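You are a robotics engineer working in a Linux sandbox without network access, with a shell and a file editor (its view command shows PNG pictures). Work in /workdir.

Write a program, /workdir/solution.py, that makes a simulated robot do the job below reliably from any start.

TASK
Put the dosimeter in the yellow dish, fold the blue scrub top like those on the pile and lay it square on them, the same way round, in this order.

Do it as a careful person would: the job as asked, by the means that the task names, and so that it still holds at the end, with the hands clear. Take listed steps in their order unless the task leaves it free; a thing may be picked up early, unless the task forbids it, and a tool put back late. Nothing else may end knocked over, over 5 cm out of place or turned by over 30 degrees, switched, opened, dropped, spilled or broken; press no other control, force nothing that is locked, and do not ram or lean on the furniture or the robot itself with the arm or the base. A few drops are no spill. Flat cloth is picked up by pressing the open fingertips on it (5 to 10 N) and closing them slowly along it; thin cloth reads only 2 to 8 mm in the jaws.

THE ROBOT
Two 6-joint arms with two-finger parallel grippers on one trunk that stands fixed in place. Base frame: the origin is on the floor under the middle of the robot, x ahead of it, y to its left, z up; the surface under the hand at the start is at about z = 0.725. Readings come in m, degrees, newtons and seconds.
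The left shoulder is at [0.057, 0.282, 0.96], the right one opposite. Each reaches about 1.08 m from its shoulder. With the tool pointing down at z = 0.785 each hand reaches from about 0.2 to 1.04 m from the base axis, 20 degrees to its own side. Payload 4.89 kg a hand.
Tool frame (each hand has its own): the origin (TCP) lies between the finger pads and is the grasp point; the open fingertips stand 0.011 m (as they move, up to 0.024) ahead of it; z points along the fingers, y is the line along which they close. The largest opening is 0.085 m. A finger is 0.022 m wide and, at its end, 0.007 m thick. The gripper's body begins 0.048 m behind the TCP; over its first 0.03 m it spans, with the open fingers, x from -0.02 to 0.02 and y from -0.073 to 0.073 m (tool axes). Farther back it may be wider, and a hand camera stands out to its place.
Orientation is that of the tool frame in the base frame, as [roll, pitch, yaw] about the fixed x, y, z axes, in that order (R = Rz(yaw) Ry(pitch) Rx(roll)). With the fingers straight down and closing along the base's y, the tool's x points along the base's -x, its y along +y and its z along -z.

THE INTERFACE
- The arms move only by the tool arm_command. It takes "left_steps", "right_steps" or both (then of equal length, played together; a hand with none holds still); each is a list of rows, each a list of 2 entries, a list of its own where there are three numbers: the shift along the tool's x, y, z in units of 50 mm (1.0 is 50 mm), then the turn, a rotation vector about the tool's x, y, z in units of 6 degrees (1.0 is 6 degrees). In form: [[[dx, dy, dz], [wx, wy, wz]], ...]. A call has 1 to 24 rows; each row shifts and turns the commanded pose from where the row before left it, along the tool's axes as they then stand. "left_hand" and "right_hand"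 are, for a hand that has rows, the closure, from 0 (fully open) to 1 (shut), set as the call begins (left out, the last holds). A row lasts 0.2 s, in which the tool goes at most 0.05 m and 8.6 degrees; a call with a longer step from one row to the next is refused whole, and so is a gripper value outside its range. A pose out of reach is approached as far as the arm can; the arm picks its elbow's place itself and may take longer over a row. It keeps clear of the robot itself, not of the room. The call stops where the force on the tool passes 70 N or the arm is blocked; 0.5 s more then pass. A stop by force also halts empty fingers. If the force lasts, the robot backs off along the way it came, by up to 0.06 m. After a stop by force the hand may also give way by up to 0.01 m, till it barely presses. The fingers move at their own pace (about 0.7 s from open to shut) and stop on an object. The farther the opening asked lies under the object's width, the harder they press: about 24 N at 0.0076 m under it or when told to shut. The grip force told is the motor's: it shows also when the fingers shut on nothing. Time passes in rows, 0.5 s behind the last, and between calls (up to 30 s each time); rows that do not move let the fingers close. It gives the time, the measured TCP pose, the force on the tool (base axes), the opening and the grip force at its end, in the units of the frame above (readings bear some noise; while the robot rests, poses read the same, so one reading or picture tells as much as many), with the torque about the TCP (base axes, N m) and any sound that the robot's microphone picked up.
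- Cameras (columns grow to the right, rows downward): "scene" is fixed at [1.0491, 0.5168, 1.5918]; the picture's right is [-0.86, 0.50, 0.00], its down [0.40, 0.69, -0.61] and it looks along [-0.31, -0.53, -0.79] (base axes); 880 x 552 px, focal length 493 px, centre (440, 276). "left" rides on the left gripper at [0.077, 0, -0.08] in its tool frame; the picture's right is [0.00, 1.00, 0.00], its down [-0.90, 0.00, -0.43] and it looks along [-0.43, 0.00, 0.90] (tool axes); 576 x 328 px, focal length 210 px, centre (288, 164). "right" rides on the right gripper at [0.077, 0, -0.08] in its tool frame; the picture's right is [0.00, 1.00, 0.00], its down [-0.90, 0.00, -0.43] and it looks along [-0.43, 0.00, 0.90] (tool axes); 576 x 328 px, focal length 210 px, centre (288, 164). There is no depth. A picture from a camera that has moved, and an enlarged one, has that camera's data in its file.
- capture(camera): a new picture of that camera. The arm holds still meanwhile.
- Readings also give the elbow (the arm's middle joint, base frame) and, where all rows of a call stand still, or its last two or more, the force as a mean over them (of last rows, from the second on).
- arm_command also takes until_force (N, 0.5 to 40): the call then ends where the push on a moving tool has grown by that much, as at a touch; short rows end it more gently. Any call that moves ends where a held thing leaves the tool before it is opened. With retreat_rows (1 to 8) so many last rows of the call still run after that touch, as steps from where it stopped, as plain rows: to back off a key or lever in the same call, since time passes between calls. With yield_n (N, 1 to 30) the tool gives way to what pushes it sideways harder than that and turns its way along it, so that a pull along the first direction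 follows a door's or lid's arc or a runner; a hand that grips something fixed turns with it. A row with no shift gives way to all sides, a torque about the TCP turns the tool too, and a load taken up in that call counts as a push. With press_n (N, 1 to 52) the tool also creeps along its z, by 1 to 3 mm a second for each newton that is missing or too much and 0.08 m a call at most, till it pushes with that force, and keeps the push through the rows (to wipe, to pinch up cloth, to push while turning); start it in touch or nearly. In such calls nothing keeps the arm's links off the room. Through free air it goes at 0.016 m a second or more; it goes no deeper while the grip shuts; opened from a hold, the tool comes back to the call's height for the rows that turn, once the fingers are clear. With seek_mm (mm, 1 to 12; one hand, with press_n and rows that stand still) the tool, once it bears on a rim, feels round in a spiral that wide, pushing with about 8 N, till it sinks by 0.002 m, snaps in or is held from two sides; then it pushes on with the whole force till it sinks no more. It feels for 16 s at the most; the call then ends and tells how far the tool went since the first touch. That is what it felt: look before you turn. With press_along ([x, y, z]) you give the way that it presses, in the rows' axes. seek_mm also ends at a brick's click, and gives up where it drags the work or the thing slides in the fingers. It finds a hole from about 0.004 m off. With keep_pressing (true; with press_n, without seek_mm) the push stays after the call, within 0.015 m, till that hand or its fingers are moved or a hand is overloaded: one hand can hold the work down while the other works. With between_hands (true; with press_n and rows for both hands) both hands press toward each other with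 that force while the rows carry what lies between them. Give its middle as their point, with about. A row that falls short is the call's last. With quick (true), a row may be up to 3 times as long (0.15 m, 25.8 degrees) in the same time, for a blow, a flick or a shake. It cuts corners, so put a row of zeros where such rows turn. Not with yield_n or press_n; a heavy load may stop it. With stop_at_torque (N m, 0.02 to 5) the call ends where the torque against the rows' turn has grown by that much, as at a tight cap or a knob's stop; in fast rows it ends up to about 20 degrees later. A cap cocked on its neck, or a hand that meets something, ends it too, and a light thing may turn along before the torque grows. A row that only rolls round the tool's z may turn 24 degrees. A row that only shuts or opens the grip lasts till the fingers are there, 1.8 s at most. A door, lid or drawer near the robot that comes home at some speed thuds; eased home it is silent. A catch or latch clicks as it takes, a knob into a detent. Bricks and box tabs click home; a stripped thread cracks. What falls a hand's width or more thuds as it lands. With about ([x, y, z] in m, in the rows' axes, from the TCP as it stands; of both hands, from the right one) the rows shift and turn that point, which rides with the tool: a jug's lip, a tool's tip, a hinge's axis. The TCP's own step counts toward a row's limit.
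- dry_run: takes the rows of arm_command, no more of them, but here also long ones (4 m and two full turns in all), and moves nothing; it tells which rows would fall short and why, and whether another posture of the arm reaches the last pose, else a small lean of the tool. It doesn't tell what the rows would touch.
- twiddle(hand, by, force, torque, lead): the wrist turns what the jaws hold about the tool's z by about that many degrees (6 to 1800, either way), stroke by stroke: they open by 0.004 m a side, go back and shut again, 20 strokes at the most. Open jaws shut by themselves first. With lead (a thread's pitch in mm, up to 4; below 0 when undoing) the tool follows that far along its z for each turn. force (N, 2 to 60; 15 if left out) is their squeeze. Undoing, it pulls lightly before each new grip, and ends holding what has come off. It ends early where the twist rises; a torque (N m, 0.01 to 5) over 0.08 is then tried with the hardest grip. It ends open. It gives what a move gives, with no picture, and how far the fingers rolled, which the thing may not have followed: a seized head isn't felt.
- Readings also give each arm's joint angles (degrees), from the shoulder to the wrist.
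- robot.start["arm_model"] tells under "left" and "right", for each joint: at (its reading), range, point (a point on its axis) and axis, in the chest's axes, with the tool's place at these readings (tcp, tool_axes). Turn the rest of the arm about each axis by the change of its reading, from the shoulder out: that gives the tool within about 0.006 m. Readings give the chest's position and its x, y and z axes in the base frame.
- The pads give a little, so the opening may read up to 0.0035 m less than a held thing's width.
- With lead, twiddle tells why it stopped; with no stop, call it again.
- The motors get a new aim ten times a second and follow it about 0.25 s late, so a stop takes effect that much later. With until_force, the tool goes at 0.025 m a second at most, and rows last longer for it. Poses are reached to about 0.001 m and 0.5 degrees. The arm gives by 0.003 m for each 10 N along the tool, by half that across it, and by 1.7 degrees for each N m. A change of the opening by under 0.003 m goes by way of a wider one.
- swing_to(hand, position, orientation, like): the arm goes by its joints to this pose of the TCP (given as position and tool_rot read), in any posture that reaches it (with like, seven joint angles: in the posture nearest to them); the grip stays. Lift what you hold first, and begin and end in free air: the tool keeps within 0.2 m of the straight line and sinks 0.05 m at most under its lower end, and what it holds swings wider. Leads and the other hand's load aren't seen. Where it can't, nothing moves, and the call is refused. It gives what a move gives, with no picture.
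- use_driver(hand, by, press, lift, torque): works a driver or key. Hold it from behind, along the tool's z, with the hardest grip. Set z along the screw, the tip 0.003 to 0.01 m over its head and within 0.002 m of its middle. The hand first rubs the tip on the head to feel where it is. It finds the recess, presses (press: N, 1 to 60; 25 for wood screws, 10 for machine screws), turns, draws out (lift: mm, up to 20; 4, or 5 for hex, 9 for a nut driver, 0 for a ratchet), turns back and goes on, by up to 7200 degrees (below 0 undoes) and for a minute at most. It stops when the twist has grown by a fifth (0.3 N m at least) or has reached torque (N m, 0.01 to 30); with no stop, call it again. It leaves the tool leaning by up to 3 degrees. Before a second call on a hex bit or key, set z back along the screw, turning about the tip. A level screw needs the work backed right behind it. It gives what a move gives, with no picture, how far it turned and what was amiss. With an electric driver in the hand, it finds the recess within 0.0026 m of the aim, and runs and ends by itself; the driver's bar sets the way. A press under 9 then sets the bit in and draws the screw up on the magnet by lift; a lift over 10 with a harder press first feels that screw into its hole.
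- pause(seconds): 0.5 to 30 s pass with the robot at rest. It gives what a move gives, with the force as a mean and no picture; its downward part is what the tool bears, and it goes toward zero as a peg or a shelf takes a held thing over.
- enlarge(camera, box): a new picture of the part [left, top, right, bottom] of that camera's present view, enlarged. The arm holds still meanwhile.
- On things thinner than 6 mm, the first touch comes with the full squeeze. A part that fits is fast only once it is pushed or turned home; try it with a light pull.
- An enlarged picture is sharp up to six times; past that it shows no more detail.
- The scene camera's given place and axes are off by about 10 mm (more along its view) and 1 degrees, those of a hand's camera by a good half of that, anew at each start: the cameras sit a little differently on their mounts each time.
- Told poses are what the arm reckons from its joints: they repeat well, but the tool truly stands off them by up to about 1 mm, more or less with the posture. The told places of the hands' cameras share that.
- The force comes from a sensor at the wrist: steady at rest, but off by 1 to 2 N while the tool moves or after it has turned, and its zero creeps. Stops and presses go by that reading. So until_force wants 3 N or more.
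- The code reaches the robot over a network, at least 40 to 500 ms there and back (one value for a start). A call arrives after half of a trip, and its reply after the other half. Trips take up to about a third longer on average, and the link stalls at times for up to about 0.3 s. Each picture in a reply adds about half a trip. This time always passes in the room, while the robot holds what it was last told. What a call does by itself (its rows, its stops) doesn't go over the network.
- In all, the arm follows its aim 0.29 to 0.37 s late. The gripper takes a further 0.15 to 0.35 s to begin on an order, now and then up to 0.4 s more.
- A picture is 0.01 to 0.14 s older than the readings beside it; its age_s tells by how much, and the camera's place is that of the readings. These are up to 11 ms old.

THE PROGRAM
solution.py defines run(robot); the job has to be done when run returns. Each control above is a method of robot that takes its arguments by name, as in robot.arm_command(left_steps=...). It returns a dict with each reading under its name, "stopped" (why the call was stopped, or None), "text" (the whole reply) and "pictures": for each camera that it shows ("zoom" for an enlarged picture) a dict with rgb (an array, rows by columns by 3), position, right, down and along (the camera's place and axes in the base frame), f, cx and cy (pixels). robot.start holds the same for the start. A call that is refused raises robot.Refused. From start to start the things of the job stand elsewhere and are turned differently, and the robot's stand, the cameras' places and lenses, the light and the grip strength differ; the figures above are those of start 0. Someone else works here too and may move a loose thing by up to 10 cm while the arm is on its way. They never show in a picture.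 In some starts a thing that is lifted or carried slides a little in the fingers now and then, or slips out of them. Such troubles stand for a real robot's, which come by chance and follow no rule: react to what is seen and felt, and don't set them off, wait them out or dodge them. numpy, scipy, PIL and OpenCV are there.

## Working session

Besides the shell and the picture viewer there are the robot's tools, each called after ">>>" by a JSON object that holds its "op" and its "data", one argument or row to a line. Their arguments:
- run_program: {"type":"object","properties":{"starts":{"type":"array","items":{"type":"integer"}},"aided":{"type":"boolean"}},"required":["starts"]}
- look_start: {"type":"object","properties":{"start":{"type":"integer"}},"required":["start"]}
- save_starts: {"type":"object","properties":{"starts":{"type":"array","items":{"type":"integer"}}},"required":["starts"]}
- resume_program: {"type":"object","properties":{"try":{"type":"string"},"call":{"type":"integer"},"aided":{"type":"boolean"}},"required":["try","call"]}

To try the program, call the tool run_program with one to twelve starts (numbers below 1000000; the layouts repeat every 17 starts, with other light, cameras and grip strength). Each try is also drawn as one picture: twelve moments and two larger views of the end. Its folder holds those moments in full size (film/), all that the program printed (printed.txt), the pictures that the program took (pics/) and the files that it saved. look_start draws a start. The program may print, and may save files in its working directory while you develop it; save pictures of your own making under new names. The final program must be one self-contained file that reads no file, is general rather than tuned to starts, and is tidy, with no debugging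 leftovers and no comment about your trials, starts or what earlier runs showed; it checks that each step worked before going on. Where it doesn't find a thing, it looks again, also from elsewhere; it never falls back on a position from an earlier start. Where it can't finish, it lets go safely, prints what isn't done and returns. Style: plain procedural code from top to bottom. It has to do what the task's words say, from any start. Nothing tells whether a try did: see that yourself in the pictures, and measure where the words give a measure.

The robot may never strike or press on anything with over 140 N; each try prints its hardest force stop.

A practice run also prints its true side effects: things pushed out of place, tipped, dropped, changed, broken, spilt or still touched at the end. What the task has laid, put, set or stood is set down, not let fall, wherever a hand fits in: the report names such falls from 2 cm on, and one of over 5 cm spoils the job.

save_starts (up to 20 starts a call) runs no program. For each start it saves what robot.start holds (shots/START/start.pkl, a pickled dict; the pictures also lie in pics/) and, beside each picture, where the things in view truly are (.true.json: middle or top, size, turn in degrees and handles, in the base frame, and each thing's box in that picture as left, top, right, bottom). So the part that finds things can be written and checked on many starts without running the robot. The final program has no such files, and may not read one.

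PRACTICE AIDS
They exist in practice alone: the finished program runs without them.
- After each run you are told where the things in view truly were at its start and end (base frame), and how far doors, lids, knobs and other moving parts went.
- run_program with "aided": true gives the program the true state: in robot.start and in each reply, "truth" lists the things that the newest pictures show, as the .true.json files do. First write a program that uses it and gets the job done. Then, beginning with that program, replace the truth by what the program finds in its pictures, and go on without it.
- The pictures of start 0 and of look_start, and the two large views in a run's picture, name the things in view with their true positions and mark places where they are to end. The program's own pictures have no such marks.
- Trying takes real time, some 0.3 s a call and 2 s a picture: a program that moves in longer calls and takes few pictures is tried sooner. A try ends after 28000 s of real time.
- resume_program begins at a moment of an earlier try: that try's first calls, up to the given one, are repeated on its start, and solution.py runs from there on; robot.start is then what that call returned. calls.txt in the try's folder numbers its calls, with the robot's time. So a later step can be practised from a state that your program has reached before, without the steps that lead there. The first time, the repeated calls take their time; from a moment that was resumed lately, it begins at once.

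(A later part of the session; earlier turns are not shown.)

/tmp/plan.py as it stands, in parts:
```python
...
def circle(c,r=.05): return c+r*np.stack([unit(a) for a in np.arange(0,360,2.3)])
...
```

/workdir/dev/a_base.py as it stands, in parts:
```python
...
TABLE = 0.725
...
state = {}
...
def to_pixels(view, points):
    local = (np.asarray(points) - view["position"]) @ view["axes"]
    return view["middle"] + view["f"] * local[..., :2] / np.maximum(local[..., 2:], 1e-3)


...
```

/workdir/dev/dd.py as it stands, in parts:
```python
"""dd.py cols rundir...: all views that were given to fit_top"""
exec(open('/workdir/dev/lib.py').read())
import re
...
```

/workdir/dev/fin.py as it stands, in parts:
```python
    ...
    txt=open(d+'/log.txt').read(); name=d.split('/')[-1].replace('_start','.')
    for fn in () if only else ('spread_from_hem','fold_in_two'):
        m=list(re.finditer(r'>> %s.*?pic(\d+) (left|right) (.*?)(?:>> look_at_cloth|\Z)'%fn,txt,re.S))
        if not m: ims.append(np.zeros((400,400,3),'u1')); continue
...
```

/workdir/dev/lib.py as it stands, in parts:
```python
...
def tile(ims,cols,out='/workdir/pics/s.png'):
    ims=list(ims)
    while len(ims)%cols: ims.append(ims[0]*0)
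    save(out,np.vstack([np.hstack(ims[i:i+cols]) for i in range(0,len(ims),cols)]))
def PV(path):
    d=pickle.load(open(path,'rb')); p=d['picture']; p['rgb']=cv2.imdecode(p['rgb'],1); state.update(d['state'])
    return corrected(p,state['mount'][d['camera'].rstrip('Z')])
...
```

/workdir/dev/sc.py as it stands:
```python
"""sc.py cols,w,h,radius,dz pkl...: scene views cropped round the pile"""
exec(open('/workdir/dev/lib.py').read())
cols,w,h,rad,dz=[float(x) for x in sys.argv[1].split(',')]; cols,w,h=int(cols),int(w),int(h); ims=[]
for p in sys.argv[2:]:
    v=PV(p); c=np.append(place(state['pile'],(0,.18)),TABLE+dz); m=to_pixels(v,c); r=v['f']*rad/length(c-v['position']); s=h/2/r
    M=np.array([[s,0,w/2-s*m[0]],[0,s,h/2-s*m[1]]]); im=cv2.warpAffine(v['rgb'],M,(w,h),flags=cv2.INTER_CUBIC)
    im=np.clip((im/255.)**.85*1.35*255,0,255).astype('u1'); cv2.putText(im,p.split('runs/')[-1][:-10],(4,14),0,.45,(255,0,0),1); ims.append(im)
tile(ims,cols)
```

View /workdir/runs/014_start30/film.png

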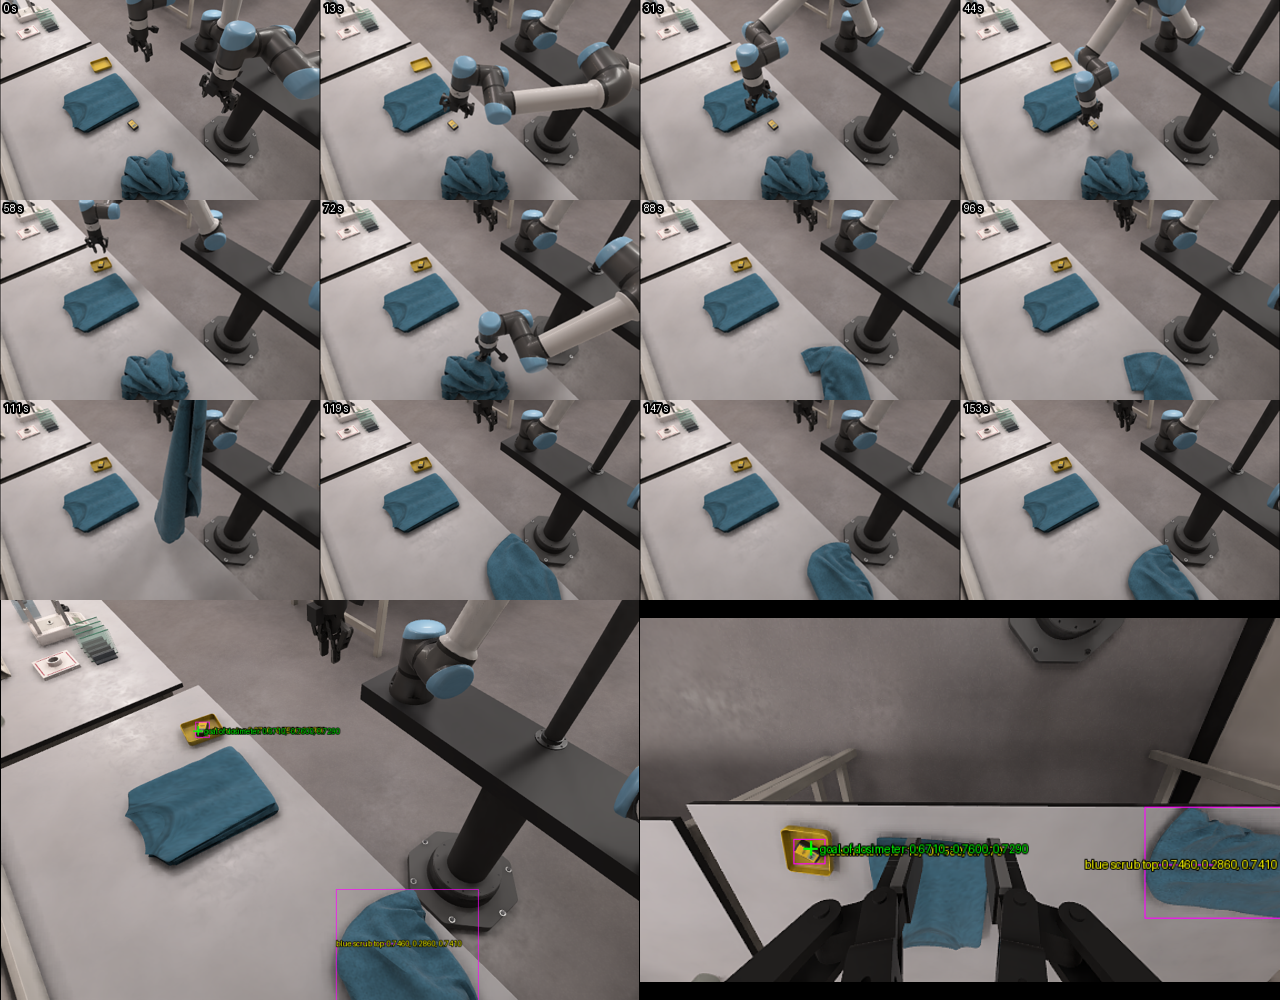

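```bash
cd /workdir && F=""; for s in 014_start24 014_start30 014_start26 014_start38 013_start20 013_start28; do n=$(grep -B2 ">> find_bench_edge" runs/$s/log.txt | grep -o "pic[0-9]*" | cut -c4-); F="$F runs/$s/v$(printf %03d $n)_left.pkl"; done; python3 - $F <<'EOF'
exec(open('/workdir/dev/lib.py').read())
ims=[]
for p in sys.argv[1:]:
    v=PV(p); im=np.clip(v['rgb']*1.3,0,255).astype('u1'); yp=state['pile']['origin'][1]
    for y in np.arange(0.2,1.25,.1):
        for x in (0.6,0.9): cv2.circle(im,tuple(to_pixels(v,[x,y,TABLE]).astype(int)),2,(255,0,0) if abs(y-.6)>.01 else (0,0,255),-1)
    im=im[::-1,::-1].copy(); cv2.putText(im,p[5:16]+' yp %.2f (blue y=.6)'%yp,(3,320),0,.45,(200,0,0),1); ims.append(im)
tile(ims,2)
EOF
```

```text
(no output)
```

View /workdir/pics/s.png

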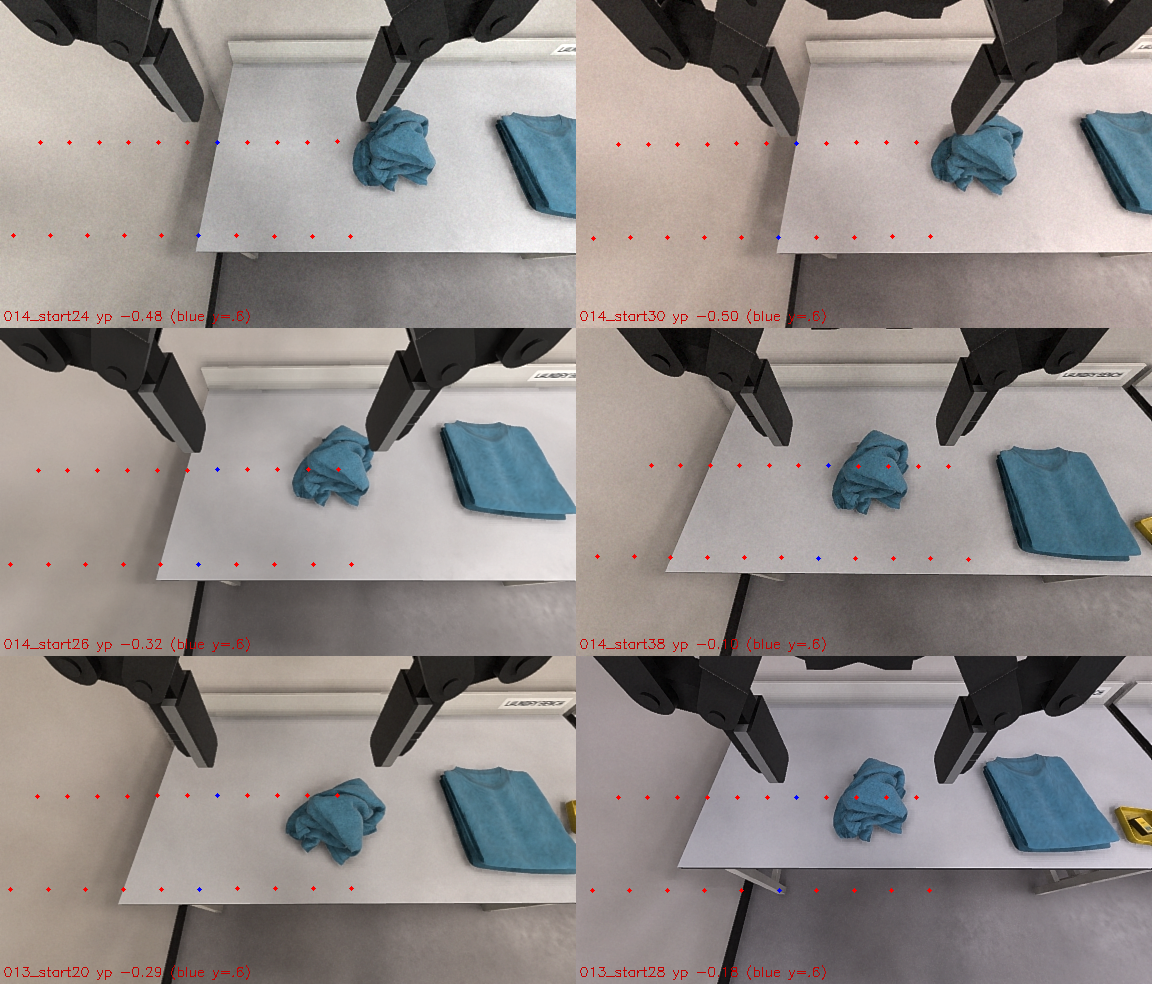

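```bash
cd /workdir && grep -E "call|<< (locate|holds|lower)|>> carry_d" runs/014_start31/log.txt | sed -n '/holds_dosimeter/,$p' | cut -c1-200 | head -48
```

```text
[  42.8    61] << holds_dosimeter False
[  45.9    63] call53 7r 3.1s l [0.42, 0.42, 1.085, 0, 0, 0] F[-0.3, -0.3, -0.3] g0.0851 r [0.796, 0.166, 0.904, 13, 10, 39] F[-0.3, 0.0, 2.8] g0.0851 {'quick': True} 
[  45.9    64] << locate {'centre': array([0.804, 0.18 ]), 'size': array([0.028, 0.049]), 'along': 145.993}
[  45.9    64] >> carry_dosimeter right [ 0.801  0.177  0.752  6.712  9.948 55.993] 0.056 [ 0.759 -0.389] 0.004
[  48.0    65] call55 5r 2.1s r [0.801, 0.177, 0.787, 7, 10, 56] F[0.1, 0.7, 2.4] g0.0825  
[  50.3    67] call56 4r 2.3s r [0.802, 0.176, 0.752, 7, 10, 56] F[0.4, 0.4, 0.0] g0.0825 {'until_force': 6} 
[  52.5    69] call57 1r 2.2s r [0.802, 0.176, 0.752, 7, 10, 56] F[0.0, 0.1, 2.4] g0.0559  
[  56.9    73] call58 21r 4.4s r [0.765, -0.266, 0.802, 10, 5, 27] F[-0.8, 0.7, -0.5] g0.0000  STOP stopped in row 19 (right hand): the held thing left the tool; the commanded pose is now the measured
[  58.7    75] call59 1r 1.8s r [0.765, -0.264, 0.801, 10, 6, 28] F[-0.4, -0.2, -0.9] g0.0681  
[  60.1    76] call60 3r 1.4s r [0.747, -0.268, 0.902, 10, 6, 28] F[-0.5, 0.0, -1.4] g0.0681  
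[  61.7    77] call61 3r 1.6s l [0.421, 0.42, 1.085, 0, 0, 0] F[-0.3, -0.5, -0.2] g0.0851 r [0.776, -0.388, 0.955, 0, 0, 2] F[-0.1, -0.6, -2.1] g0.0847 {'quick': True} 
[  61.7    78] << locate {'centre': array([ 0.759, -0.389]), 'size': array([0.099, 0.119]), 'along': 169.396}
[  61.7    79] << holds_dosimeter False
[  64.6    81] call64 7r 2.9s l [0.419, 0.42, 1.085, 0, 0, 0] F[-0.4, 0.4, 0.0] g0.0851 r [0.785, 0.169, 0.907, 12, 10, 39] F[-0.3, 0.1, -0.6] g0.0847 {'quick': True} 
[  67.2    83] call66 7r 2.6s l [0.42, 0.42, 1.085, 0, 0, 0] F[-1.1, -0.3, -0.4] g0.0851 r [0.722, -0.302, 1.196, 0, 1, 0] F[-0.3, -0.5, -2.4] g0.0847 {'quick': True} 
[  69.8    87] call69 5r 2.6s l [0.42, 0.42, 1.086, 0, 0, 0] F[-0.2, 0.6, -0.1] g0.0851 r [0.81, -0.071, 0.904, 0, -1, 74] F[-0.5, 0.0, 0.2] g0.0847 {'quick': True} 
[  69.8    87] << locate {'centre': array([ 0.792, -0.102]), 'size': array([0.034, 0.058]), 'along': 140.944}
[  69.8    87] >> carry_dosimeter right [  0.792  -0.102   0.75    0.     -0.    -39.056] 0.032 [ 0.759 -0.389] 0.004
[  74.3    90] call71 17r 4.5s r [0.792, -0.102, 0.786, 0, 0, -39] F[-0.3, -1.2, -3.2] g0.0581  
[  75.6    93] call72 4r 1.3s r [0.792, -0.102, 0.783, 0, 0, -39] F[-0.4, -0.1, -0.1] g0.0581 {'until_force': 6} STOP stopped in row 2 (right hand): the force on the tool changed by as much as was ask
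[  76.8    95] call73 2r 1.2s r [0.776, -0.109, 0.85, 0, 0, -39] F[0.1, 0.5, -0.4] g0.0581  
[  79.3    98] call74 4r 2.5s l [0.419, 0.421, 1.085, 0, 0, 0] F[-0.7, 1.2, 0.5] g0.0851 r [0.778, -0.388, 0.955, 0, 0, 2] F[0.1, 0.9, 1.0] g0.0847 {'quick': True} 
[  79.3    98] << locate {'centre': array([ 0.759, -0.389]), 'size': array([0.099, 0.119]), 'along': 169.104}
[  79.3   101] << holds_dosimeter False
[  82.4   103] call77 4r 3.1s l [0.42, 0.418, 1.085, 0, 0, 0] F[-0.5, 0.7, 0.0] g0.0851 r [0.815, -0.09, 0.907, 0, 0, 24] F[0.3, 0.7, 1.8] g0.0847 {'quick': True} 
[  82.4   104] << locate {'centre': array([ 0.801, -0.107]), 'size': array([0.034, 0.058]), 'along': 141.027}
[  82.4   104] >> carry_dosimeter right [  0.801  -0.107   0.75    0.     -0.    -38.973] 0.032 [ 0.759 -0.389] 0.004
[  86.4   107] call79 10r 4.0s r [0.801, -0.108, 0.786, 0, 0, -39] F[0.4, 0.2, -0.1] g0.0581  
[  87.6   109] call80 4r 1.2s r [0.801, -0.108, 0.784, 0, 0, -39] F[0.0, 0.3, 0.4] g0.0581 {'until_force': 6} STOP stopped in row 2 (right hand): the force on the tool changed by as much as was asked;
[  88.8   111] call81 2r 1.2s r [0.785, -0.114, 0.85, 0, 0, -39] F[-0.1, 0.2, -0.1] g0.0581  
[  91.3   112] call82 4r 2.5s l [0.42, 0.421, 1.084, 0, 0, 0] F[-1.0, 0.7, -0.4] g0.0851 r [0.777, -0.387, 0.956, 0, 0, 3] F[-0.1, 1.1, 1.1] g0.0847 {'quick': True} 
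[  91.3   113] << locate {'centre': array([ 0.759, -0.389]), 'size': array([0.1  , 0.119]), 'along': 169.319}
[  91.3   114] << holds_dosimeter False
[  94.5   116] call85 4r 3.2s l [0.42, 0.419, 1.085, 0, 0, 0] F[0.1, 0.6, -0.8] g0.0851 r [0.826, -0.099, 0.908, 0, 0, 23] F[-0.6, 0.8, 2.7] g0.0847 {'quick': True} 
[  94.5   117] << locate {'centre': array([ 0.799, -0.106]), 'size': array([0.034, 0.057]), 'along': 141.299}
[  94.5   117] >> carry_dosimeter right [  0.799  -0.106   0.75    0.     -0.    -38.701] 0.032 [ 0.759 -0.389] 0.004
[  98.5   120] call87 10r 4.0s r [0.798, -0.105, 0.785, 0, 0, -39] F[-0.2, 0.4, 0.1] g0.0581  
[  99.9   123] call88 4r 1.4s r [0.798, -0.105, 0.781, 0, 0, -39] F[-0.2, -0.2, 3.3] g0.0581 {'until_force': 6} STOP stopped in row 2 (right hand): the force on the tool changed by as much as was aske
[ 101.1   125] call89 2r 1.2s r [0.782, -0.113, 0.848, 0, 0, -39] F[0.2, 0.0, 0.0] g0.0581  
[ 103.7   127] call90 4r 2.6s l [0.42, 0.421, 1.085, 0, 0, 0] F[-0.8, -0.2, -0.4] g0.0851 r [0.776, -0.388, 0.958, 0, 0, 2] F[0.2, 0.1, 1.1] g0.0847 {'quick': True} 
[ 103.7   128] << locate {'centre': array([ 0.759, -0.389]), 'size': array([0.099, 0.119]), 'along': 169.331}
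[ 103.7   129] << holds_dosimeter False
[ 106.8   131] call93 4r 3.1s l [0.42, 0.417, 1.085, 0, 0, 0] F[-1.0, 0.7, -0.4] g0.0851 r [0.825, -0.094, 0.907, 0, 0, 23] F[-0.1, 0.5, 2.1] g0.0847 {'quick': True} 
[ 106.8   132] << locate {'centre': array([ 0.799, -0.107]), 'size': array([0.034, 0.058]), 'along': 141.097}
[ 106.8   132] >> carry_dosimeter right [  0.799  -0.107   0.75    0.     -0.    -38.903] 0.032 [ 0.759 -0.389] 0.004
[ 109.9   134] call95 10r 3.1s r [0.799, -0.107, 0.786, 0, 0, -39] F[0.1, -0.2, 0.3] g0.0581  
[ 111.1   137] call96 4r 1.2s r [0.799, -0.107, 0.784, 0, 0, -39] F[0.0, 0.1, 0.2] g0.0581 {'until_force': 6} STOP stopped in row 2 (right hand): the force on the tool changed by as much as was asked;
[ 112.3   139] call97 2r 1.2s r [0.782, -0.114, 0.85, 0, 0, -39] F[0.1, -0.1, -0.3] g0.0581  
```

```bash
cd /workdir && python3 dev/tops.py 6,0,62 runs/014_start19 runs/014_start26 runs/014_start38 && cp pics/s.png pics/s2.png; sed -i "s/'>> %s.\*?pic/'>> %s.*?pic/; s/('spread_from_hem','fold_in_two')/('spread_from_hem','measure_folded')/" dev/fin.py; python3 dev/fin.py runs/014_start26 runs/014_start38; for s in 19 26 38; do echo == $s; grep -E "neckline [0-9]|folded [-0-9]|hem \{|<< hang|Trouble:|STOP|<< find_pile" runs/014_start$s/log.txt | grep -v "as much as was" | cut -c1-200; done;  grep -E "call|>> [a-z_]+" runs/014_start19/log.txt | sed -n '/>> open_out/,/put_down/p' | cut -c1-200
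```

```text
== 19
[   1.6     6] << find_pile {'origin': array([ 0.99 , -0.087]), 'heading': 3.682, 'width': 0.278, 'length': 0.365}
[  74.7    95] << find_pile {'origin': array([ 0.992, -0.086]), 'heading': 3.149, 'width': 0.28, 'length': 0.363}
[ 123.5   547] << hang_before_bench 0.665
[ 137.9   705] neckline 0.15317059 [ 0.011 -0.003]
[ 156.1   883] << hang_before_bench 0.621
[ 172.6  1001] hem {'left': array([0.624, 0.673]), 'right': array([0.611, 0.217])} 0.4559670466163135
[ 185.5  1082] call104 13r 1.7s l [0.648, 0.649, 0.878, 0, 0, -2] F[3.8, 3.1, -8.2] g0.0032 r [0.638, 0.245, 0.88, 1, 0, -2] F[3.8, 0.2, -5.0] g0.0000 {'quick': True} STOP stopped in row 5 (right hand
<run_path>.Trouble: the right hand has no hold on the cloth
[ 242.5  1568] << hang_before_bench 0.664
<run_path>.Trouble: the top does not open out
== 26
[   1.9     4] << find_pile {'origin': array([ 1.082, -0.326]), 'heading': -5.38, 'width': 0.279, 'length': 0.364}
[ 123.3   135] << find_pile {'origin': array([ 1.088, -0.321]), 'heading': -5.002, 'width': 0.279, 'length': 0.363}
[ 180.8   667] << hang_before_bench 0.667
[ 196.0   830] neckline 0.11925799 [0.006 0.029]
[ 217.6  1037] << hang_before_bench 0.525
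[ 234.6  1218] hem {'left': array([0.651, 0.503]), 'right': array([0.609, 0.042])} 0.4627968705704637
[ 250.2  1304] << hang_before_bench 0.424
[ 298.7  1727] << hang_before_bench 0.463
[ 310.0  1830] << find_pile {'origin': array([ 1.088, -0.321]), 'heading': -5.072, 'width': 0.279, 'length': 0.363}
[ 314.0  1836] neckline 0.12362509 [-0.009  0.008]
[ 314.0  1836] folded -0.008999999999999958 -0.3625 {'origin': array([0.967, 0.228]), 'heading': 180.27895919991437, 'width': 0.4920112723859784}
[ 362.5  2344] neckline 0.11480928 [-0.009  0.005]
== 38
[   1.8     3] << find_pile {'origin': array([ 0.968, -0.104]), 'heading': -1.357, 'width': 0.281, 'length': 0.366}
[  60.6    81] << find_pile {'origin': array([ 0.964, -0.103]), 'heading': -2.292, 'width': 0.28, 'length': 0.364}
[ 110.0   528] << hang_before_bench 0.645
[ 124.9   694] neckline 0.16207719 [ 0.012 -0.001]
[ 145.6   880] << hang_before_bench 0.625
[ 160.7   979] hem {'left': array([0.629, 0.66 ]), 'right': array([0.628, 0.207])} 0.45271991164288466
[ 175.0  1067] << hang_before_bench 0.398
[ 218.4  1485] << hang_before_bench 0.46
[ 229.4  1586] << find_pile None
[ 232.5  1590] neckline 0.16099147 [-0.015  0.009]
[ 232.5  1590] folded -0.01499999999999995 -0.361 {'origin': array([0.963, 0.346]), 'heading': 175.31946069619227, 'width': 0.49540812392490774}
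[ 276.8  2034] neckline 0.12257688 [-0.001 -0.003]
[  78.6   100] >> open_out [array([0.667, 0.375]), -178.184]
[  78.6   100] >> pinch {'left': [array([0.667, 0.375]), -178.184]}
[  81.2   102] call72 7r 2.6s l [0.637, 0.376, 0.877, 0, 0, -88] F[3.0, 0.3, -1.1] g0.0355 {'quick': True} 
[  83.9   123] call73 6r 2.7s l [0.669, 0.374, 0.752, 1, 0, -88] F[2.1, -0.2, 13.4] g0.0365  
[  87.8   170] call74 2r 3.9s l [0.668, 0.374, 0.754, 1, 0, -88] F[3.9, 0.4, 7.0] g0.0035 {'press_n': 7} 
[  87.8   170] >> draw_out -178.184
[  93.6   237] call75 24r 5.8s l [0.635, 0.066, 1.545, 40, -25, 140] F[-3.6, -2.2, 1.8] g0.0032 {'quick': True} 
[  99.4   296] call76 24r 5.8s l [0.867, 0.677, 0.841, 0, 0, 140] F[-4.7, -0.7, 0.0] g0.0032  
[ 101.0   316] call77 4r 1.6s l [0.912, 0.808, 0.765, 5, 2, 140] F[-5.0, -1.3, 0.8] g0.0032  
[ 101.0   316] >> look_at_cloth
[ 103.5   343] call78 8r 2.5s r [0.578, 0.195, 1.264, 13, 13, 0] F[0.1, -0.7, 2.7] g0.0851 {'quick': True} 
[ 103.5   346] >> pinch {'right': [array([0.694, 0.226]), -98.248]}
[ 105.9   367] call80 5r 2.4s r [0.673, 0.205, 0.875, 0, 0, -8] F[0.6, -0.5, 1.5] g0.0349 {'quick': True} 
[ 108.0   389] call81 6r 2.1s r [0.694, 0.227, 0.75, 0, 0, -8] F[-0.7, -1.7, 8.7] g0.0352  
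[ 114.1   455] call82 2r 6.1s r [0.694, 0.228, 0.752, 0, 0, -8] F[1.8, 0.1, 7.0] g0.0038 {'press_n': 7} 
[ 114.1   455] >> hang_before_bench 0.6
[ 119.3   508] call83 16r 5.2s l [0.441, 0.773, 1.345, 0, 0, 161] F[-4.8, -0.9, 0.2] g0.0032 r [0.438, 0.16, 1.346, 7, 10, 12] F[0.3, -0.5, 2.0] g0.0035 {'quick': True} 
[ 123.5   547] call84 24r 4.2s r [0.438, 0.083, 1.346, 7, 10, 12] F[0.0, 3.1, -0.5] g0.0038 {'until_force': 3} STOP stopped in row 16 (right hand): the force on the tool changed by as much as was aske
[ 123.5   547] >> drag_over_edge 0.665 0.54
[ 129.7   611] call85 24r 6.2s l [1.013, 0.78, 0.86, 32, 12, 156] F[-4.4, -3.1, 1.9] g0.0032 r [0.952, 0.112, 0.916, 36, 22, 8] F[0.1, 1.7, 0.5] g0.0035  
[ 131.4   632] call86 4r 1.7s l [0.99, 0.783, 0.764, 23, 9, 153] F[-4.4, -2.7, 2.9] g0.0032 r [0.902, 0.115, 0.762, 20, 13, 5] F[0.3, 1.7, 0.6] g0.0035  
[ 134.9   670] call87 9r 3.5s l [0.958, 0.771, 0.9, 22, 9, 153] F[-4.1, -0.7, 0.9] g0.0352  
[ 134.9   670] >> look_at_cloth
[ 137.9   698] call88 11r 3.0s l [0.579, 0.474, 1.265, 9, 0, 0] F[-0.4, 0.1, -0.2] g0.0851 {'quick': True} 
[ 137.9   700] >> fit_top {'outline': '..', 'hand': 'left'}
[ 137.9   700] >> look_for_neckline {'outline': '..', 'hand': 'left', 'origin': array([0.745, 0.225]), 'heading': -128.378, 'fit': '..', 'score': 0.888} 0.729
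[ 137.9   705] >> spread_from_sleeves {'outline': '..', 'hand': 'left', 'origin': array([0.745, 0.225]), 'heading': -128.378, 'fit': '..', 'score': 0.888}
[ 137.9   705] >> near_sleeve {'outline': '..', 'hand': 'left', 'origin': array([0.745, 0.225]), 'heading': -128.378, 'fit': '..', 'score': 0.888} left
[ 137.9   705] >> pinch {'left': [array([0.61 , 0.539]), -70.378]}
[ 140.7   727] call91 5r 2.8s l [0.579, 0.533, 0.876, 0, 0, 19] F[-0.7, -0.3, 0.1] g0.0352 {'quick': True} 
[ 142.8   748] call92 6r 2.1s l [0.611, 0.539, 0.75, 0, 0, 20] F[-3.4, -0.8, 10.3] g0.0355  
[ 145.4   781] call93 2r 2.6s l [0.611, 0.539, 0.751, 0, 0, 19] F[0.5, -1.2, 7.7] g0.0038 {'press_n': 7} 
[ 145.4   781] >> hang_before_bench 0.62
[ 149.7   833] call94 16r 4.3s l [0.44, 0.665, 1.365, 0, 0, -16] F[0.3, -0.3, -1.3] g0.0035 r [0.436, 0.159, 1.365, 10, 15, -30] F[-0.5, 0.9, -2.8] g0.0035 {'quick': True} 
[ 156.1   883] call95 24r 6.4s r [0.435, 0.019, 1.365, 10, 15, -30] F[-0.3, 1.0, -0.2] g0.0035 {'until_force': 3} 
[ 156.1   883] >> drag_over_edge 0.621 0.57
[ 163.3   949] call96 24r 7.2s l [1.007, 0.736, 0.891, 27, 9, -21] F[0.3, 0.4, -1.8] g0.0035 r [0.946, 0.11, 0.971, 40, 23, -36] F[-0.4, 0.4, 0.6] g0.0035  
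[ 166.7   979] call97 8r 3.4s l [1.005, 0.735, 0.763, 23, 8, -25] F[0.6, 0.5, -1.4] g0.0035 r [0.905, 0.113, 0.762, 20, 13, -40] F[-0.3, 0.0, 0.9] g0.0035  
[ 170.0   998] call98 9r 3.3s l [0.972, 0.724, 0.899, 23, 8, -25] F[0.9, 0.9, -1.8] g0.0349 r [0.876, 0.095, 0.898, 20, 13, -40] F[-0.1, -0.2, 0.4] g0.0355  
[ 170.0   998] >> look_at_cloth
[ 172.6  1000] call99 9r 2.6s r [0.421, -0.42, 1.085, 1, 0, 0] F[0.2, -0.7, 1.3] g0.0851 l [0.58, 0.474, 1.265, 9, 0, 0] F[-0.1, -0.3, -0.5] g0.0851 {'quick': True} 
[ 172.6  1001] >> pinch {'left': [array([0.644, 0.645]), 88.413], 'right': [array([0.632, 0.243]), 88.413]}
[ 175.7  1003] call101 9r 3.1s l [0.614, 0.632, 0.876, 0, 0, -2] F[0.3, 0.3, -0.1] g0.0349 r [0.611, 0.218, 0.868, -1, -1, -2] F[0.4, -0.5, 1.5] g0.0349 {'quick': True} 
[ 177.8  1010] call102 6r 2.1s l [0.644, 0.645, 0.75, 0, 0, -2] F[-1.1, 0.2, 9.5] g0.0352 r [0.634, 0.243, 0.751, 0, 0, -2] F[-0.7, -2.0, 9.0] g0.0352  
[ 183.8  1065] call103 2r 6.0s l [0.644, 0.645, 0.751, 0, 0, -2] F[-1.0, -1.2, 7.5] g0.0035 r [0.634, 0.243, 0.752, 0, 0, -2] F[0.8, -0.2, 6.9] g0.0070 {'press_n': 7} 
[ 183.8  1065] >> spread_from_hem
[ 183.8  1065] >> hang_before_bench 0.72
[ 185.5  1082] call104 13r 1.7s l [0.648, 0.649, 0.878, 0, 0, -2] F[3.8, 3.1, -8.2] g0.0032 r [0.638, 0.245, 0.88, 1, 0, -2] F[3.8, 0.2, -5.0] g0.0000 {'quick': True} STOP stopped in row 5 (right hand
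[ 185.5  1082] TROUBLE Traceback (most recent call last):
[ 185.5  1085] >> put_down
[ 204.6  1246] >> open_out [array([0.583, 0.362]), -98.999]
[ 204.6  1246] >> pinch {'left': [array([0.583, 0.362]), -98.999]}
[ 206.8  1248] call112 5r 2.2s l [0.551, 0.366, 0.877, 0, 0, -9] F[0.2, -0.1, 0.2] g0.0352 {'quick': True} 
[ 209.7  1265] call113 6r 2.9s l [0.584, 0.362, 0.753, 0, 1, -9] F[-2.4, -0.6, 17.3] g0.0294  
[ 212.3  1295] call114 2r 2.6s l [0.584, 0.361, 0.753, 0, 0, -9] F[-0.8, 1.0, 8.5] g0.0026 {'press_n': 7} 
[ 212.3  1295] >> draw_out -98.999
[ 216.9  1346] call115 18r 4.6s l [0.63, 0.068, 1.539, 41, -25, -140] F[3.8, 1.8, -4.6] g0.0026 {'quick': True} 
[ 222.7  1395] call116 24r 5.8s l [0.87, 0.676, 0.841, 0, 0, -140] F[3.9, -0.8, -1.5] g0.0026  
[ 224.7  1412] call117 6r 2.0s l [0.913, 0.806, 0.767, 11, 5, -110] F[3.7, 0.0, -1.1] g0.0026  
[ 224.7  1412] >> look_at_cloth
[ 227.2  1432] call118 8r 2.5s r [0.578, 0.194, 1.264, 12, 13, 0] F[0.2, -0.6, 1.6] g0.0851 {'quick': True} 
[ 227.2  1434] >> pinch {'right': [array([0.637, 0.255]), -139.902]}
[ 230.5  1458] call120 10r 3.3s r [0.619, 0.235, 0.877, 0, 0, 130] F[1.0, -1.9, 5.8] g0.0352 {'quick': True} 
[ 232.5  1476] call121 6r 2.0s r [0.636, 0.255, 0.75, 0, 0, 130] F[0.1, -3.3, 13.9] g0.0355  
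[ 234.2  1492] call122 2r 1.7s r [0.636, 0.255, 0.752, 0, 0, 130] F[1.6, -1.6, 8.4] g0.0032 {'press_n': 7} 
[ 234.2  1492] >> hang_before_bench 0.6
[ 238.5  1537] call123 16r 4.3s l [0.44, 0.776, 1.347, 0, -1, -83] F[3.1, 0.0, -1.5] g0.0026 r [0.441, 0.16, 1.348, 6, 10, 157] F[0.9, -1.6, 5.5] g0.0032 {'quick': True} 
[ 242.5  1568] call124 24r 4.0s r [0.442, 0.086, 1.347, 6, 10, 157] F[-0.5, 2.9, -0.7] g0.0032 {'until_force': 3} STOP stopped in row 15 (right hand): the force on the tool changed by as much as was a
[ 242.5  1568] >> drag_over_edge 0.664 0.54
[ 248.7  1627] call125 24r 6.2s l [1.013, 0.781, 0.857, 32, 12, -88] F[2.4, 0.5, -2.6] g0.0026 r [0.955, 0.11, 0.916, 37, 21, 152] F[0.6, 1.3, -0.2] g0.0032  
[ 250.4  1645] call126 4r 1.7s l [0.99, 0.784, 0.762, 22, 9, -91] F[2.7, -0.2, -1.3] g0.0026 r [0.906, 0.115, 0.764, 21, 13, 150] F[0.3, 1.4, 0.4] g0.0032  
[ 253.7  1676] call127 9r 3.3s l [0.958, 0.772, 0.898, 22, 9, -91] F[2.7, 1.3, -1.9] g0.0352  
[ 253.7  1676] >> look_at_cloth
[ 256.1  1703] call128 8r 2.4s l [0.579, 0.471, 1.263, 9, 1, 0] F[-0.2, -0.3, 0.2] g0.0848 {'quick': True} 
[ 256.1  1705] >> fit_top {'outline': '..', 'hand': 'left'}
[ 256.1  1706] TROUBLE Traceback (most recent call last):
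[ 256.1  1712] >> put_down
```

View /workdir/pics/s2.png

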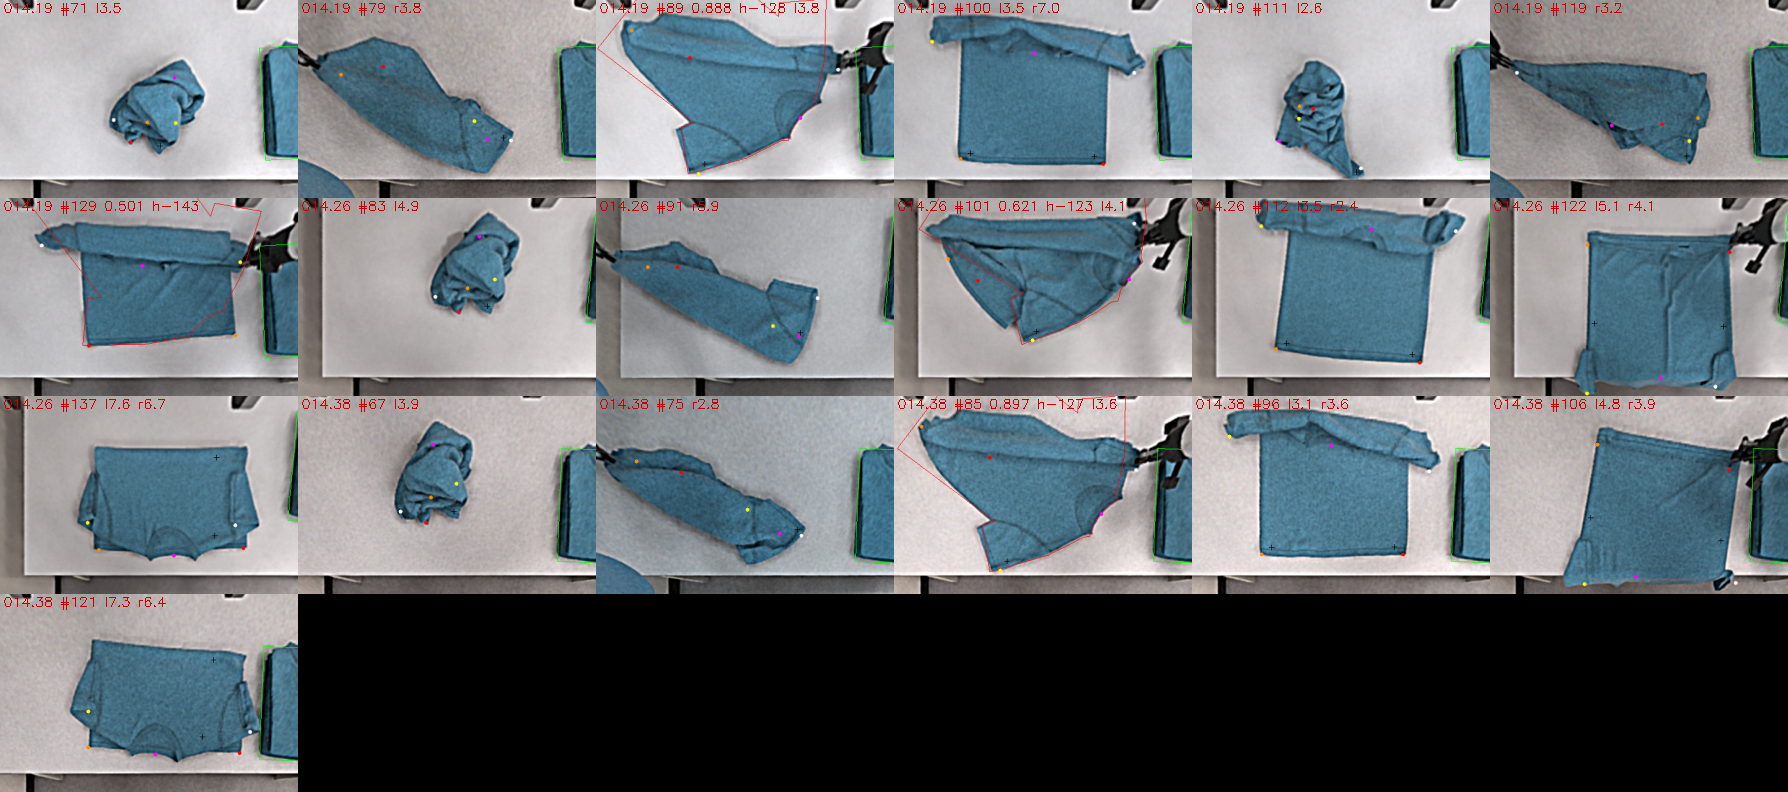

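View /workdir/pics/s.png

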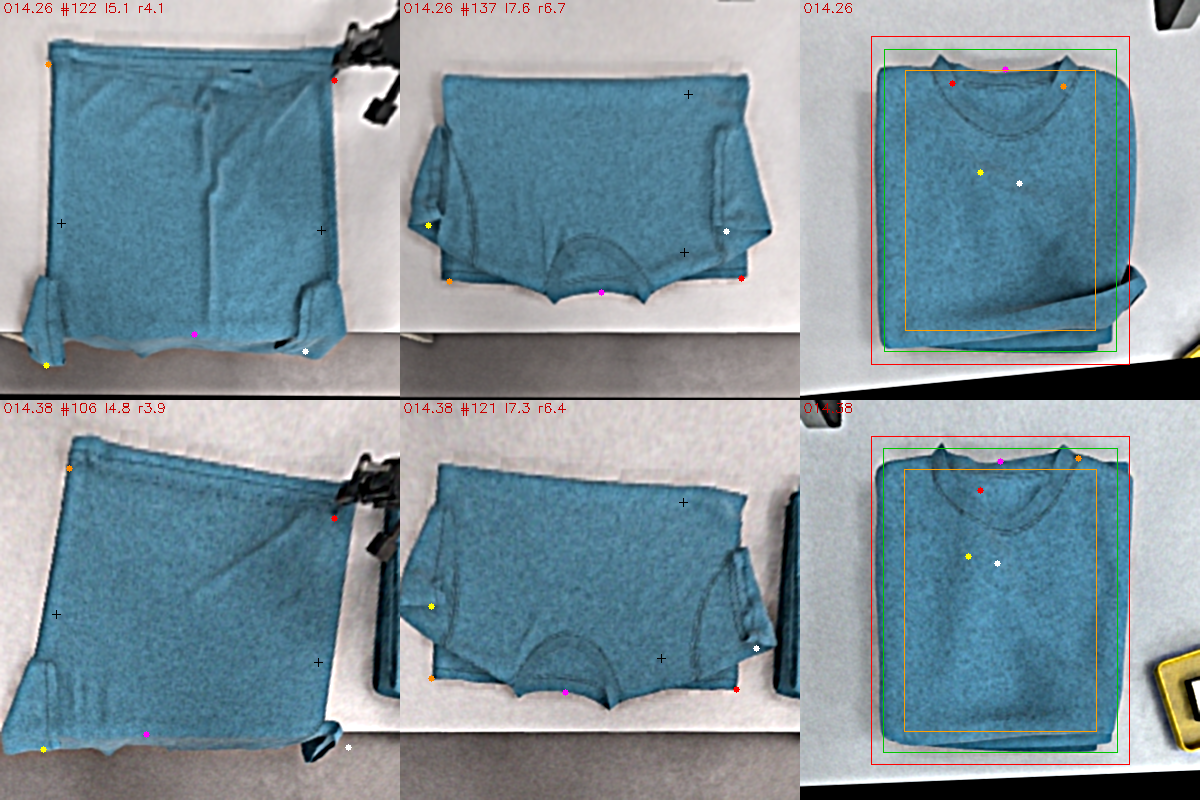

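```bash
cd /workdir && F=""; for s in 26 38; do F="$F $(ls runs/014_start$s/v*_scene.pkl | tail -4 )"; done; python3 dev/sc.py 4,400,340,0.33,0.17 $F; for s in 26 38; do grep -A22 ">> lay_on_pile" runs/014_start$s/log.txt | grep -E "call|pic" | cut -c16-200; grep FINAL runs/014_start$s/log.txt | cut -c50-260; done
```

```text
call139 11r 5.7s l [0.909, 0.088, 0.878, 12, 3, -165] F[-7.3, 8.0, 2.1] g0.0605 r [0.66, 0.067, 0.878, 12, 0, 0] F[0.0, -3.9, 3.1] g0.0599 {'quick': True} 
call140 6r 2.3s l [0.937, 0.078, 0.749, 12, 3, -165] F[-7.5, 8.0, 6.1] g0.0608 r [0.685, 0.086, 0.749, 12, 0, 0] F[-0.9, -5.2, 9.4] g0.0605  
call141 2r 2.5s l [0.937, 0.078, 0.754, 12, 3, -165] F[-6.6, 8.8, 8.0] g0.0289 r [0.684, 0.087, 0.754, 12, 0, 0] F[1.5, -3.6, 7.5] g0.0297 {'press_n': 7} 
call142 2r 6.3s l [0.936, 0.078, 0.755, 12, 3, -165] F[-7.7, 8.0, 5.9] g0.0076 r [0.684, 0.086, 0.755, 12, 0, 0] F[0.8, -3.9, 7.4] g0.0067 {'press_n': 7} 
call143 24r 7.3s l [0.918, 0.191, 1.289, 38, -10, -127] F[-5.6, 5.1, -0.6] g0.0073 r [0.726, 0.037, 1.295, 19, 14, 11] F[1.3, -3.0, 1.7] g0.0065  
call144 24r 6.0s l [0.754, -0.152, 1.306, 36, -31, 3] F[2.4, -1.3, -2.5] g0.0067 r [0.988, -0.223, 1.303, 50, 11, 140] F[-1.0, 0.1, 0.9] g0.0065  
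call145 2r 1.4s l [0.751, -0.187, 1.305, 40, -36, 12] F[4.0, -1.6, -2.3] g0.0067 r [0.996, -0.226, 1.304, 53, 11, 149] F[-1.5, 0.6, 1.7] g0.0065  
pic146 scene ([[1.065, -0.234, 1.235], [1.061, -0.251, 0.948], [0.951, -0.254, 0.825], [0.947, -0.176, 1.131]], [1.057, -0.281, 1.189], 0.09, 1.328)
call147 10r 4.2s l [0.72, -0.414, 1.062, 41, -52, 9] F[1.1, -1.9, -1.3] g0.0067 r [0.976, -0.464, 1.071, 18, -1, 146] F[-0.5, 0.0, -0.1] g0.0059  
pic148 scene ([[1.023, -0.477, 0.979], [1.035, -0.405, 0.766], [0.941, -0.286, 0.775], [0.906, -0.417, 0.882]], [1.034, -0.504, 0.937], 0.15, 1.08)
call149 14r 5.1s l [0.765, -0.158, 0.805, -3, -45, 12] F[0.4, -0.1, 1.5] g0.0065 r [1.006, -0.192, 0.81, 21, -11, 149] F[0.9, -0.3, 0.4] g0.0065  
pic150 scene ([[1.052, -0.259, 0.768], [1.037, -0.393, 0.766], [0.943, -0.284, 0.766], [0.926, -0.33, 0.77]], [1.063, -0.323, 0.766], 0.28, 0.826)
call151 9r 4.2s l [0.754, -0.119, 0.932, -4, -45, 12] F[-0.5, 0.2, 1.2] g0.0356 r [0.974, -0.189, 0.947, 21, -11, 149] F[1.2, 0.2, -0.8] g0.0351  
call152 11r 3.5s l [0.422, 0.421, 1.085, 0, 0, 0] F[-0.2, -0.3, -0.2] g0.0853 r [0.824, -0.311, 1.158, 0, 1, 0] F[0.4, -3.6, 3.0] g0.0853 {'quick': True} 
pic153 right ([[1.052, -0.26, 0.768], [1.037, -0.393, 0.766], [0.943, -0.284, 0.766], [0.926, -0.33, 0.769]], [1.063, -0.325, 0.766], 0.28, 0.826)
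pic154 rightZ
centre': [0.892, -0.313, 0.776], 'corners': [[1.033, -0.472, 0.76], [1.058, -0.178, 0.784], [0.745, -0.162, 0.78], [0.769, -0.449, 0.781]], 'top_z': 0.826, 'own_corners': [[1.052, -0.26, 0.768], [1.037, -0.393, 
call123 12r 3.6s l [0.895, 0.206, 0.874, 0, 0, -170] F[3.3, -3.0, -2.3] g0.0605 r [0.651, 0.212, 0.878, 12, -1, -5] F[-2.6, -0.9, 0.8] g0.0605 {'quick': True} 
call124 6r 1.9s l [0.926, 0.199, 0.748, 0, 0, -169] F[3.3, -2.4, 3.1] g0.0605 r [0.673, 0.235, 0.75, 12, -1, -5] F[-2.3, -1.6, 7.2] g0.0608  
call125 2r 2.4s l [0.927, 0.199, 0.753, 1, 0, -170] F[2.5, -2.5, 7.4] g0.0308 r [0.673, 0.235, 0.754, 12, 0, -5] F[-0.2, -0.8, 7.1] g0.0283 {'press_n': 7} 
call126 2r 5.9s l [0.926, 0.199, 0.753, 0, 0, -170] F[2.3, -2.3, 6.3] g0.0073 r [0.673, 0.235, 0.756, 13, 0, -5] F[-0.7, -1.1, 6.5] g0.0064 {'press_n': 7} 
call127 24r 6.3s l [0.904, 0.329, 1.289, 30, -3, -143] F[1.1, -2.3, -0.2] g0.0064 r [0.67, 0.241, 1.29, 28, 31, 0] F[-1.4, 0.8, -1.1] g0.0053  
call128 24r 6.5s l [0.662, 0.124, 1.304, 5, -3, -16] F[1.4, -1.3, -1.4] g0.0059 r [0.857, -0.019, 1.3, 36, 18, 126] F[-0.2, 0.5, -1.6] g0.0053  
call129 6r 1.9s l [0.629, 0.003, 1.307, 10, -7, 16] F[3.6, -0.5, -0.7] g0.0059 r [0.87, -0.014, 1.306, 37, 19, 158] F[-2.0, 0.0, -0.7] g0.0053  
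pic130 scene ([[0.93, -0.006, 1.197], [0.975, -0.037, 0.961], [0.842, -0.033, 0.816], [0.838, 0.022, 1.119]], [0.943, -0.056, 1.18], 0.08, 1.321)
call131 11r 3.4s l [0.619, -0.24, 1.072, 8, -9, 16] F[0.7, -0.2, -0.7] g0.0059 r [0.874, -0.252, 1.071, 0, 0, 158] F[-1.2, 0.7, -0.5] g0.0048  
pic132 scene ([[0.91, -0.243, 0.941], [0.949, -0.198, 0.765], [0.836, -0.059, 0.77], [0.814, -0.197, 0.877]], [0.933, -0.291, 0.927], 0.16, 1.072)
call133 14r 5.0s l [0.634, 0.043, 0.802, -2, -45, 16] F[0.4, -2.0, -2.5] g0.0048 r [0.878, 0.022, 0.811, 14, -6, 157] F[-1.1, -1.2, 1.2] g0.0053  
pic134 scene ([[0.914, -0.077, 0.766], [0.949, -0.196, 0.766], [0.837, -0.059, 0.765], [0.828, -0.091, 0.783]], [0.948, -0.101, 0.768], 0.28, 0.819)
call135 9r 4.3s l [0.62, 0.081, 0.93, -2, -45, 16] F[-1.5, -2.3, -4.5] g0.0347 r [0.853, 0.018, 0.948, 14, -6, 157] F[0.1, 0.3, 0.2] g0.0353  
call136 12r 3.1s l [0.421, 0.42, 1.085, 0, 0, 0] F[-0.8, -0.7, -0.2] g0.0851 r [0.728, -0.106, 1.163, -4, 1, 0] F[-1.7, -1.7, 2.0] g0.0851 {'quick': True} 
pic137 right ([[0.915, -0.077, 0.766], [0.949, -0.196, 0.766], [0.837, -0.059, 0.765], [0.827, -0.093, 0.782]], [0.949, -0.102, 0.768], 0.29, 0.811)
pic138 rightZ
centre': [0.777, -0.095, 0.775], 'corners': [[0.939, -0.254, 0.772], [0.933, 0.045, 0.779], [0.626, 0.044, 0.793], [0.621, -0.213, 0.808]], 'top_z': 0.811, 'own_corners': [[0.915, -0.077, 0.766], [0.949, -0.196,
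```

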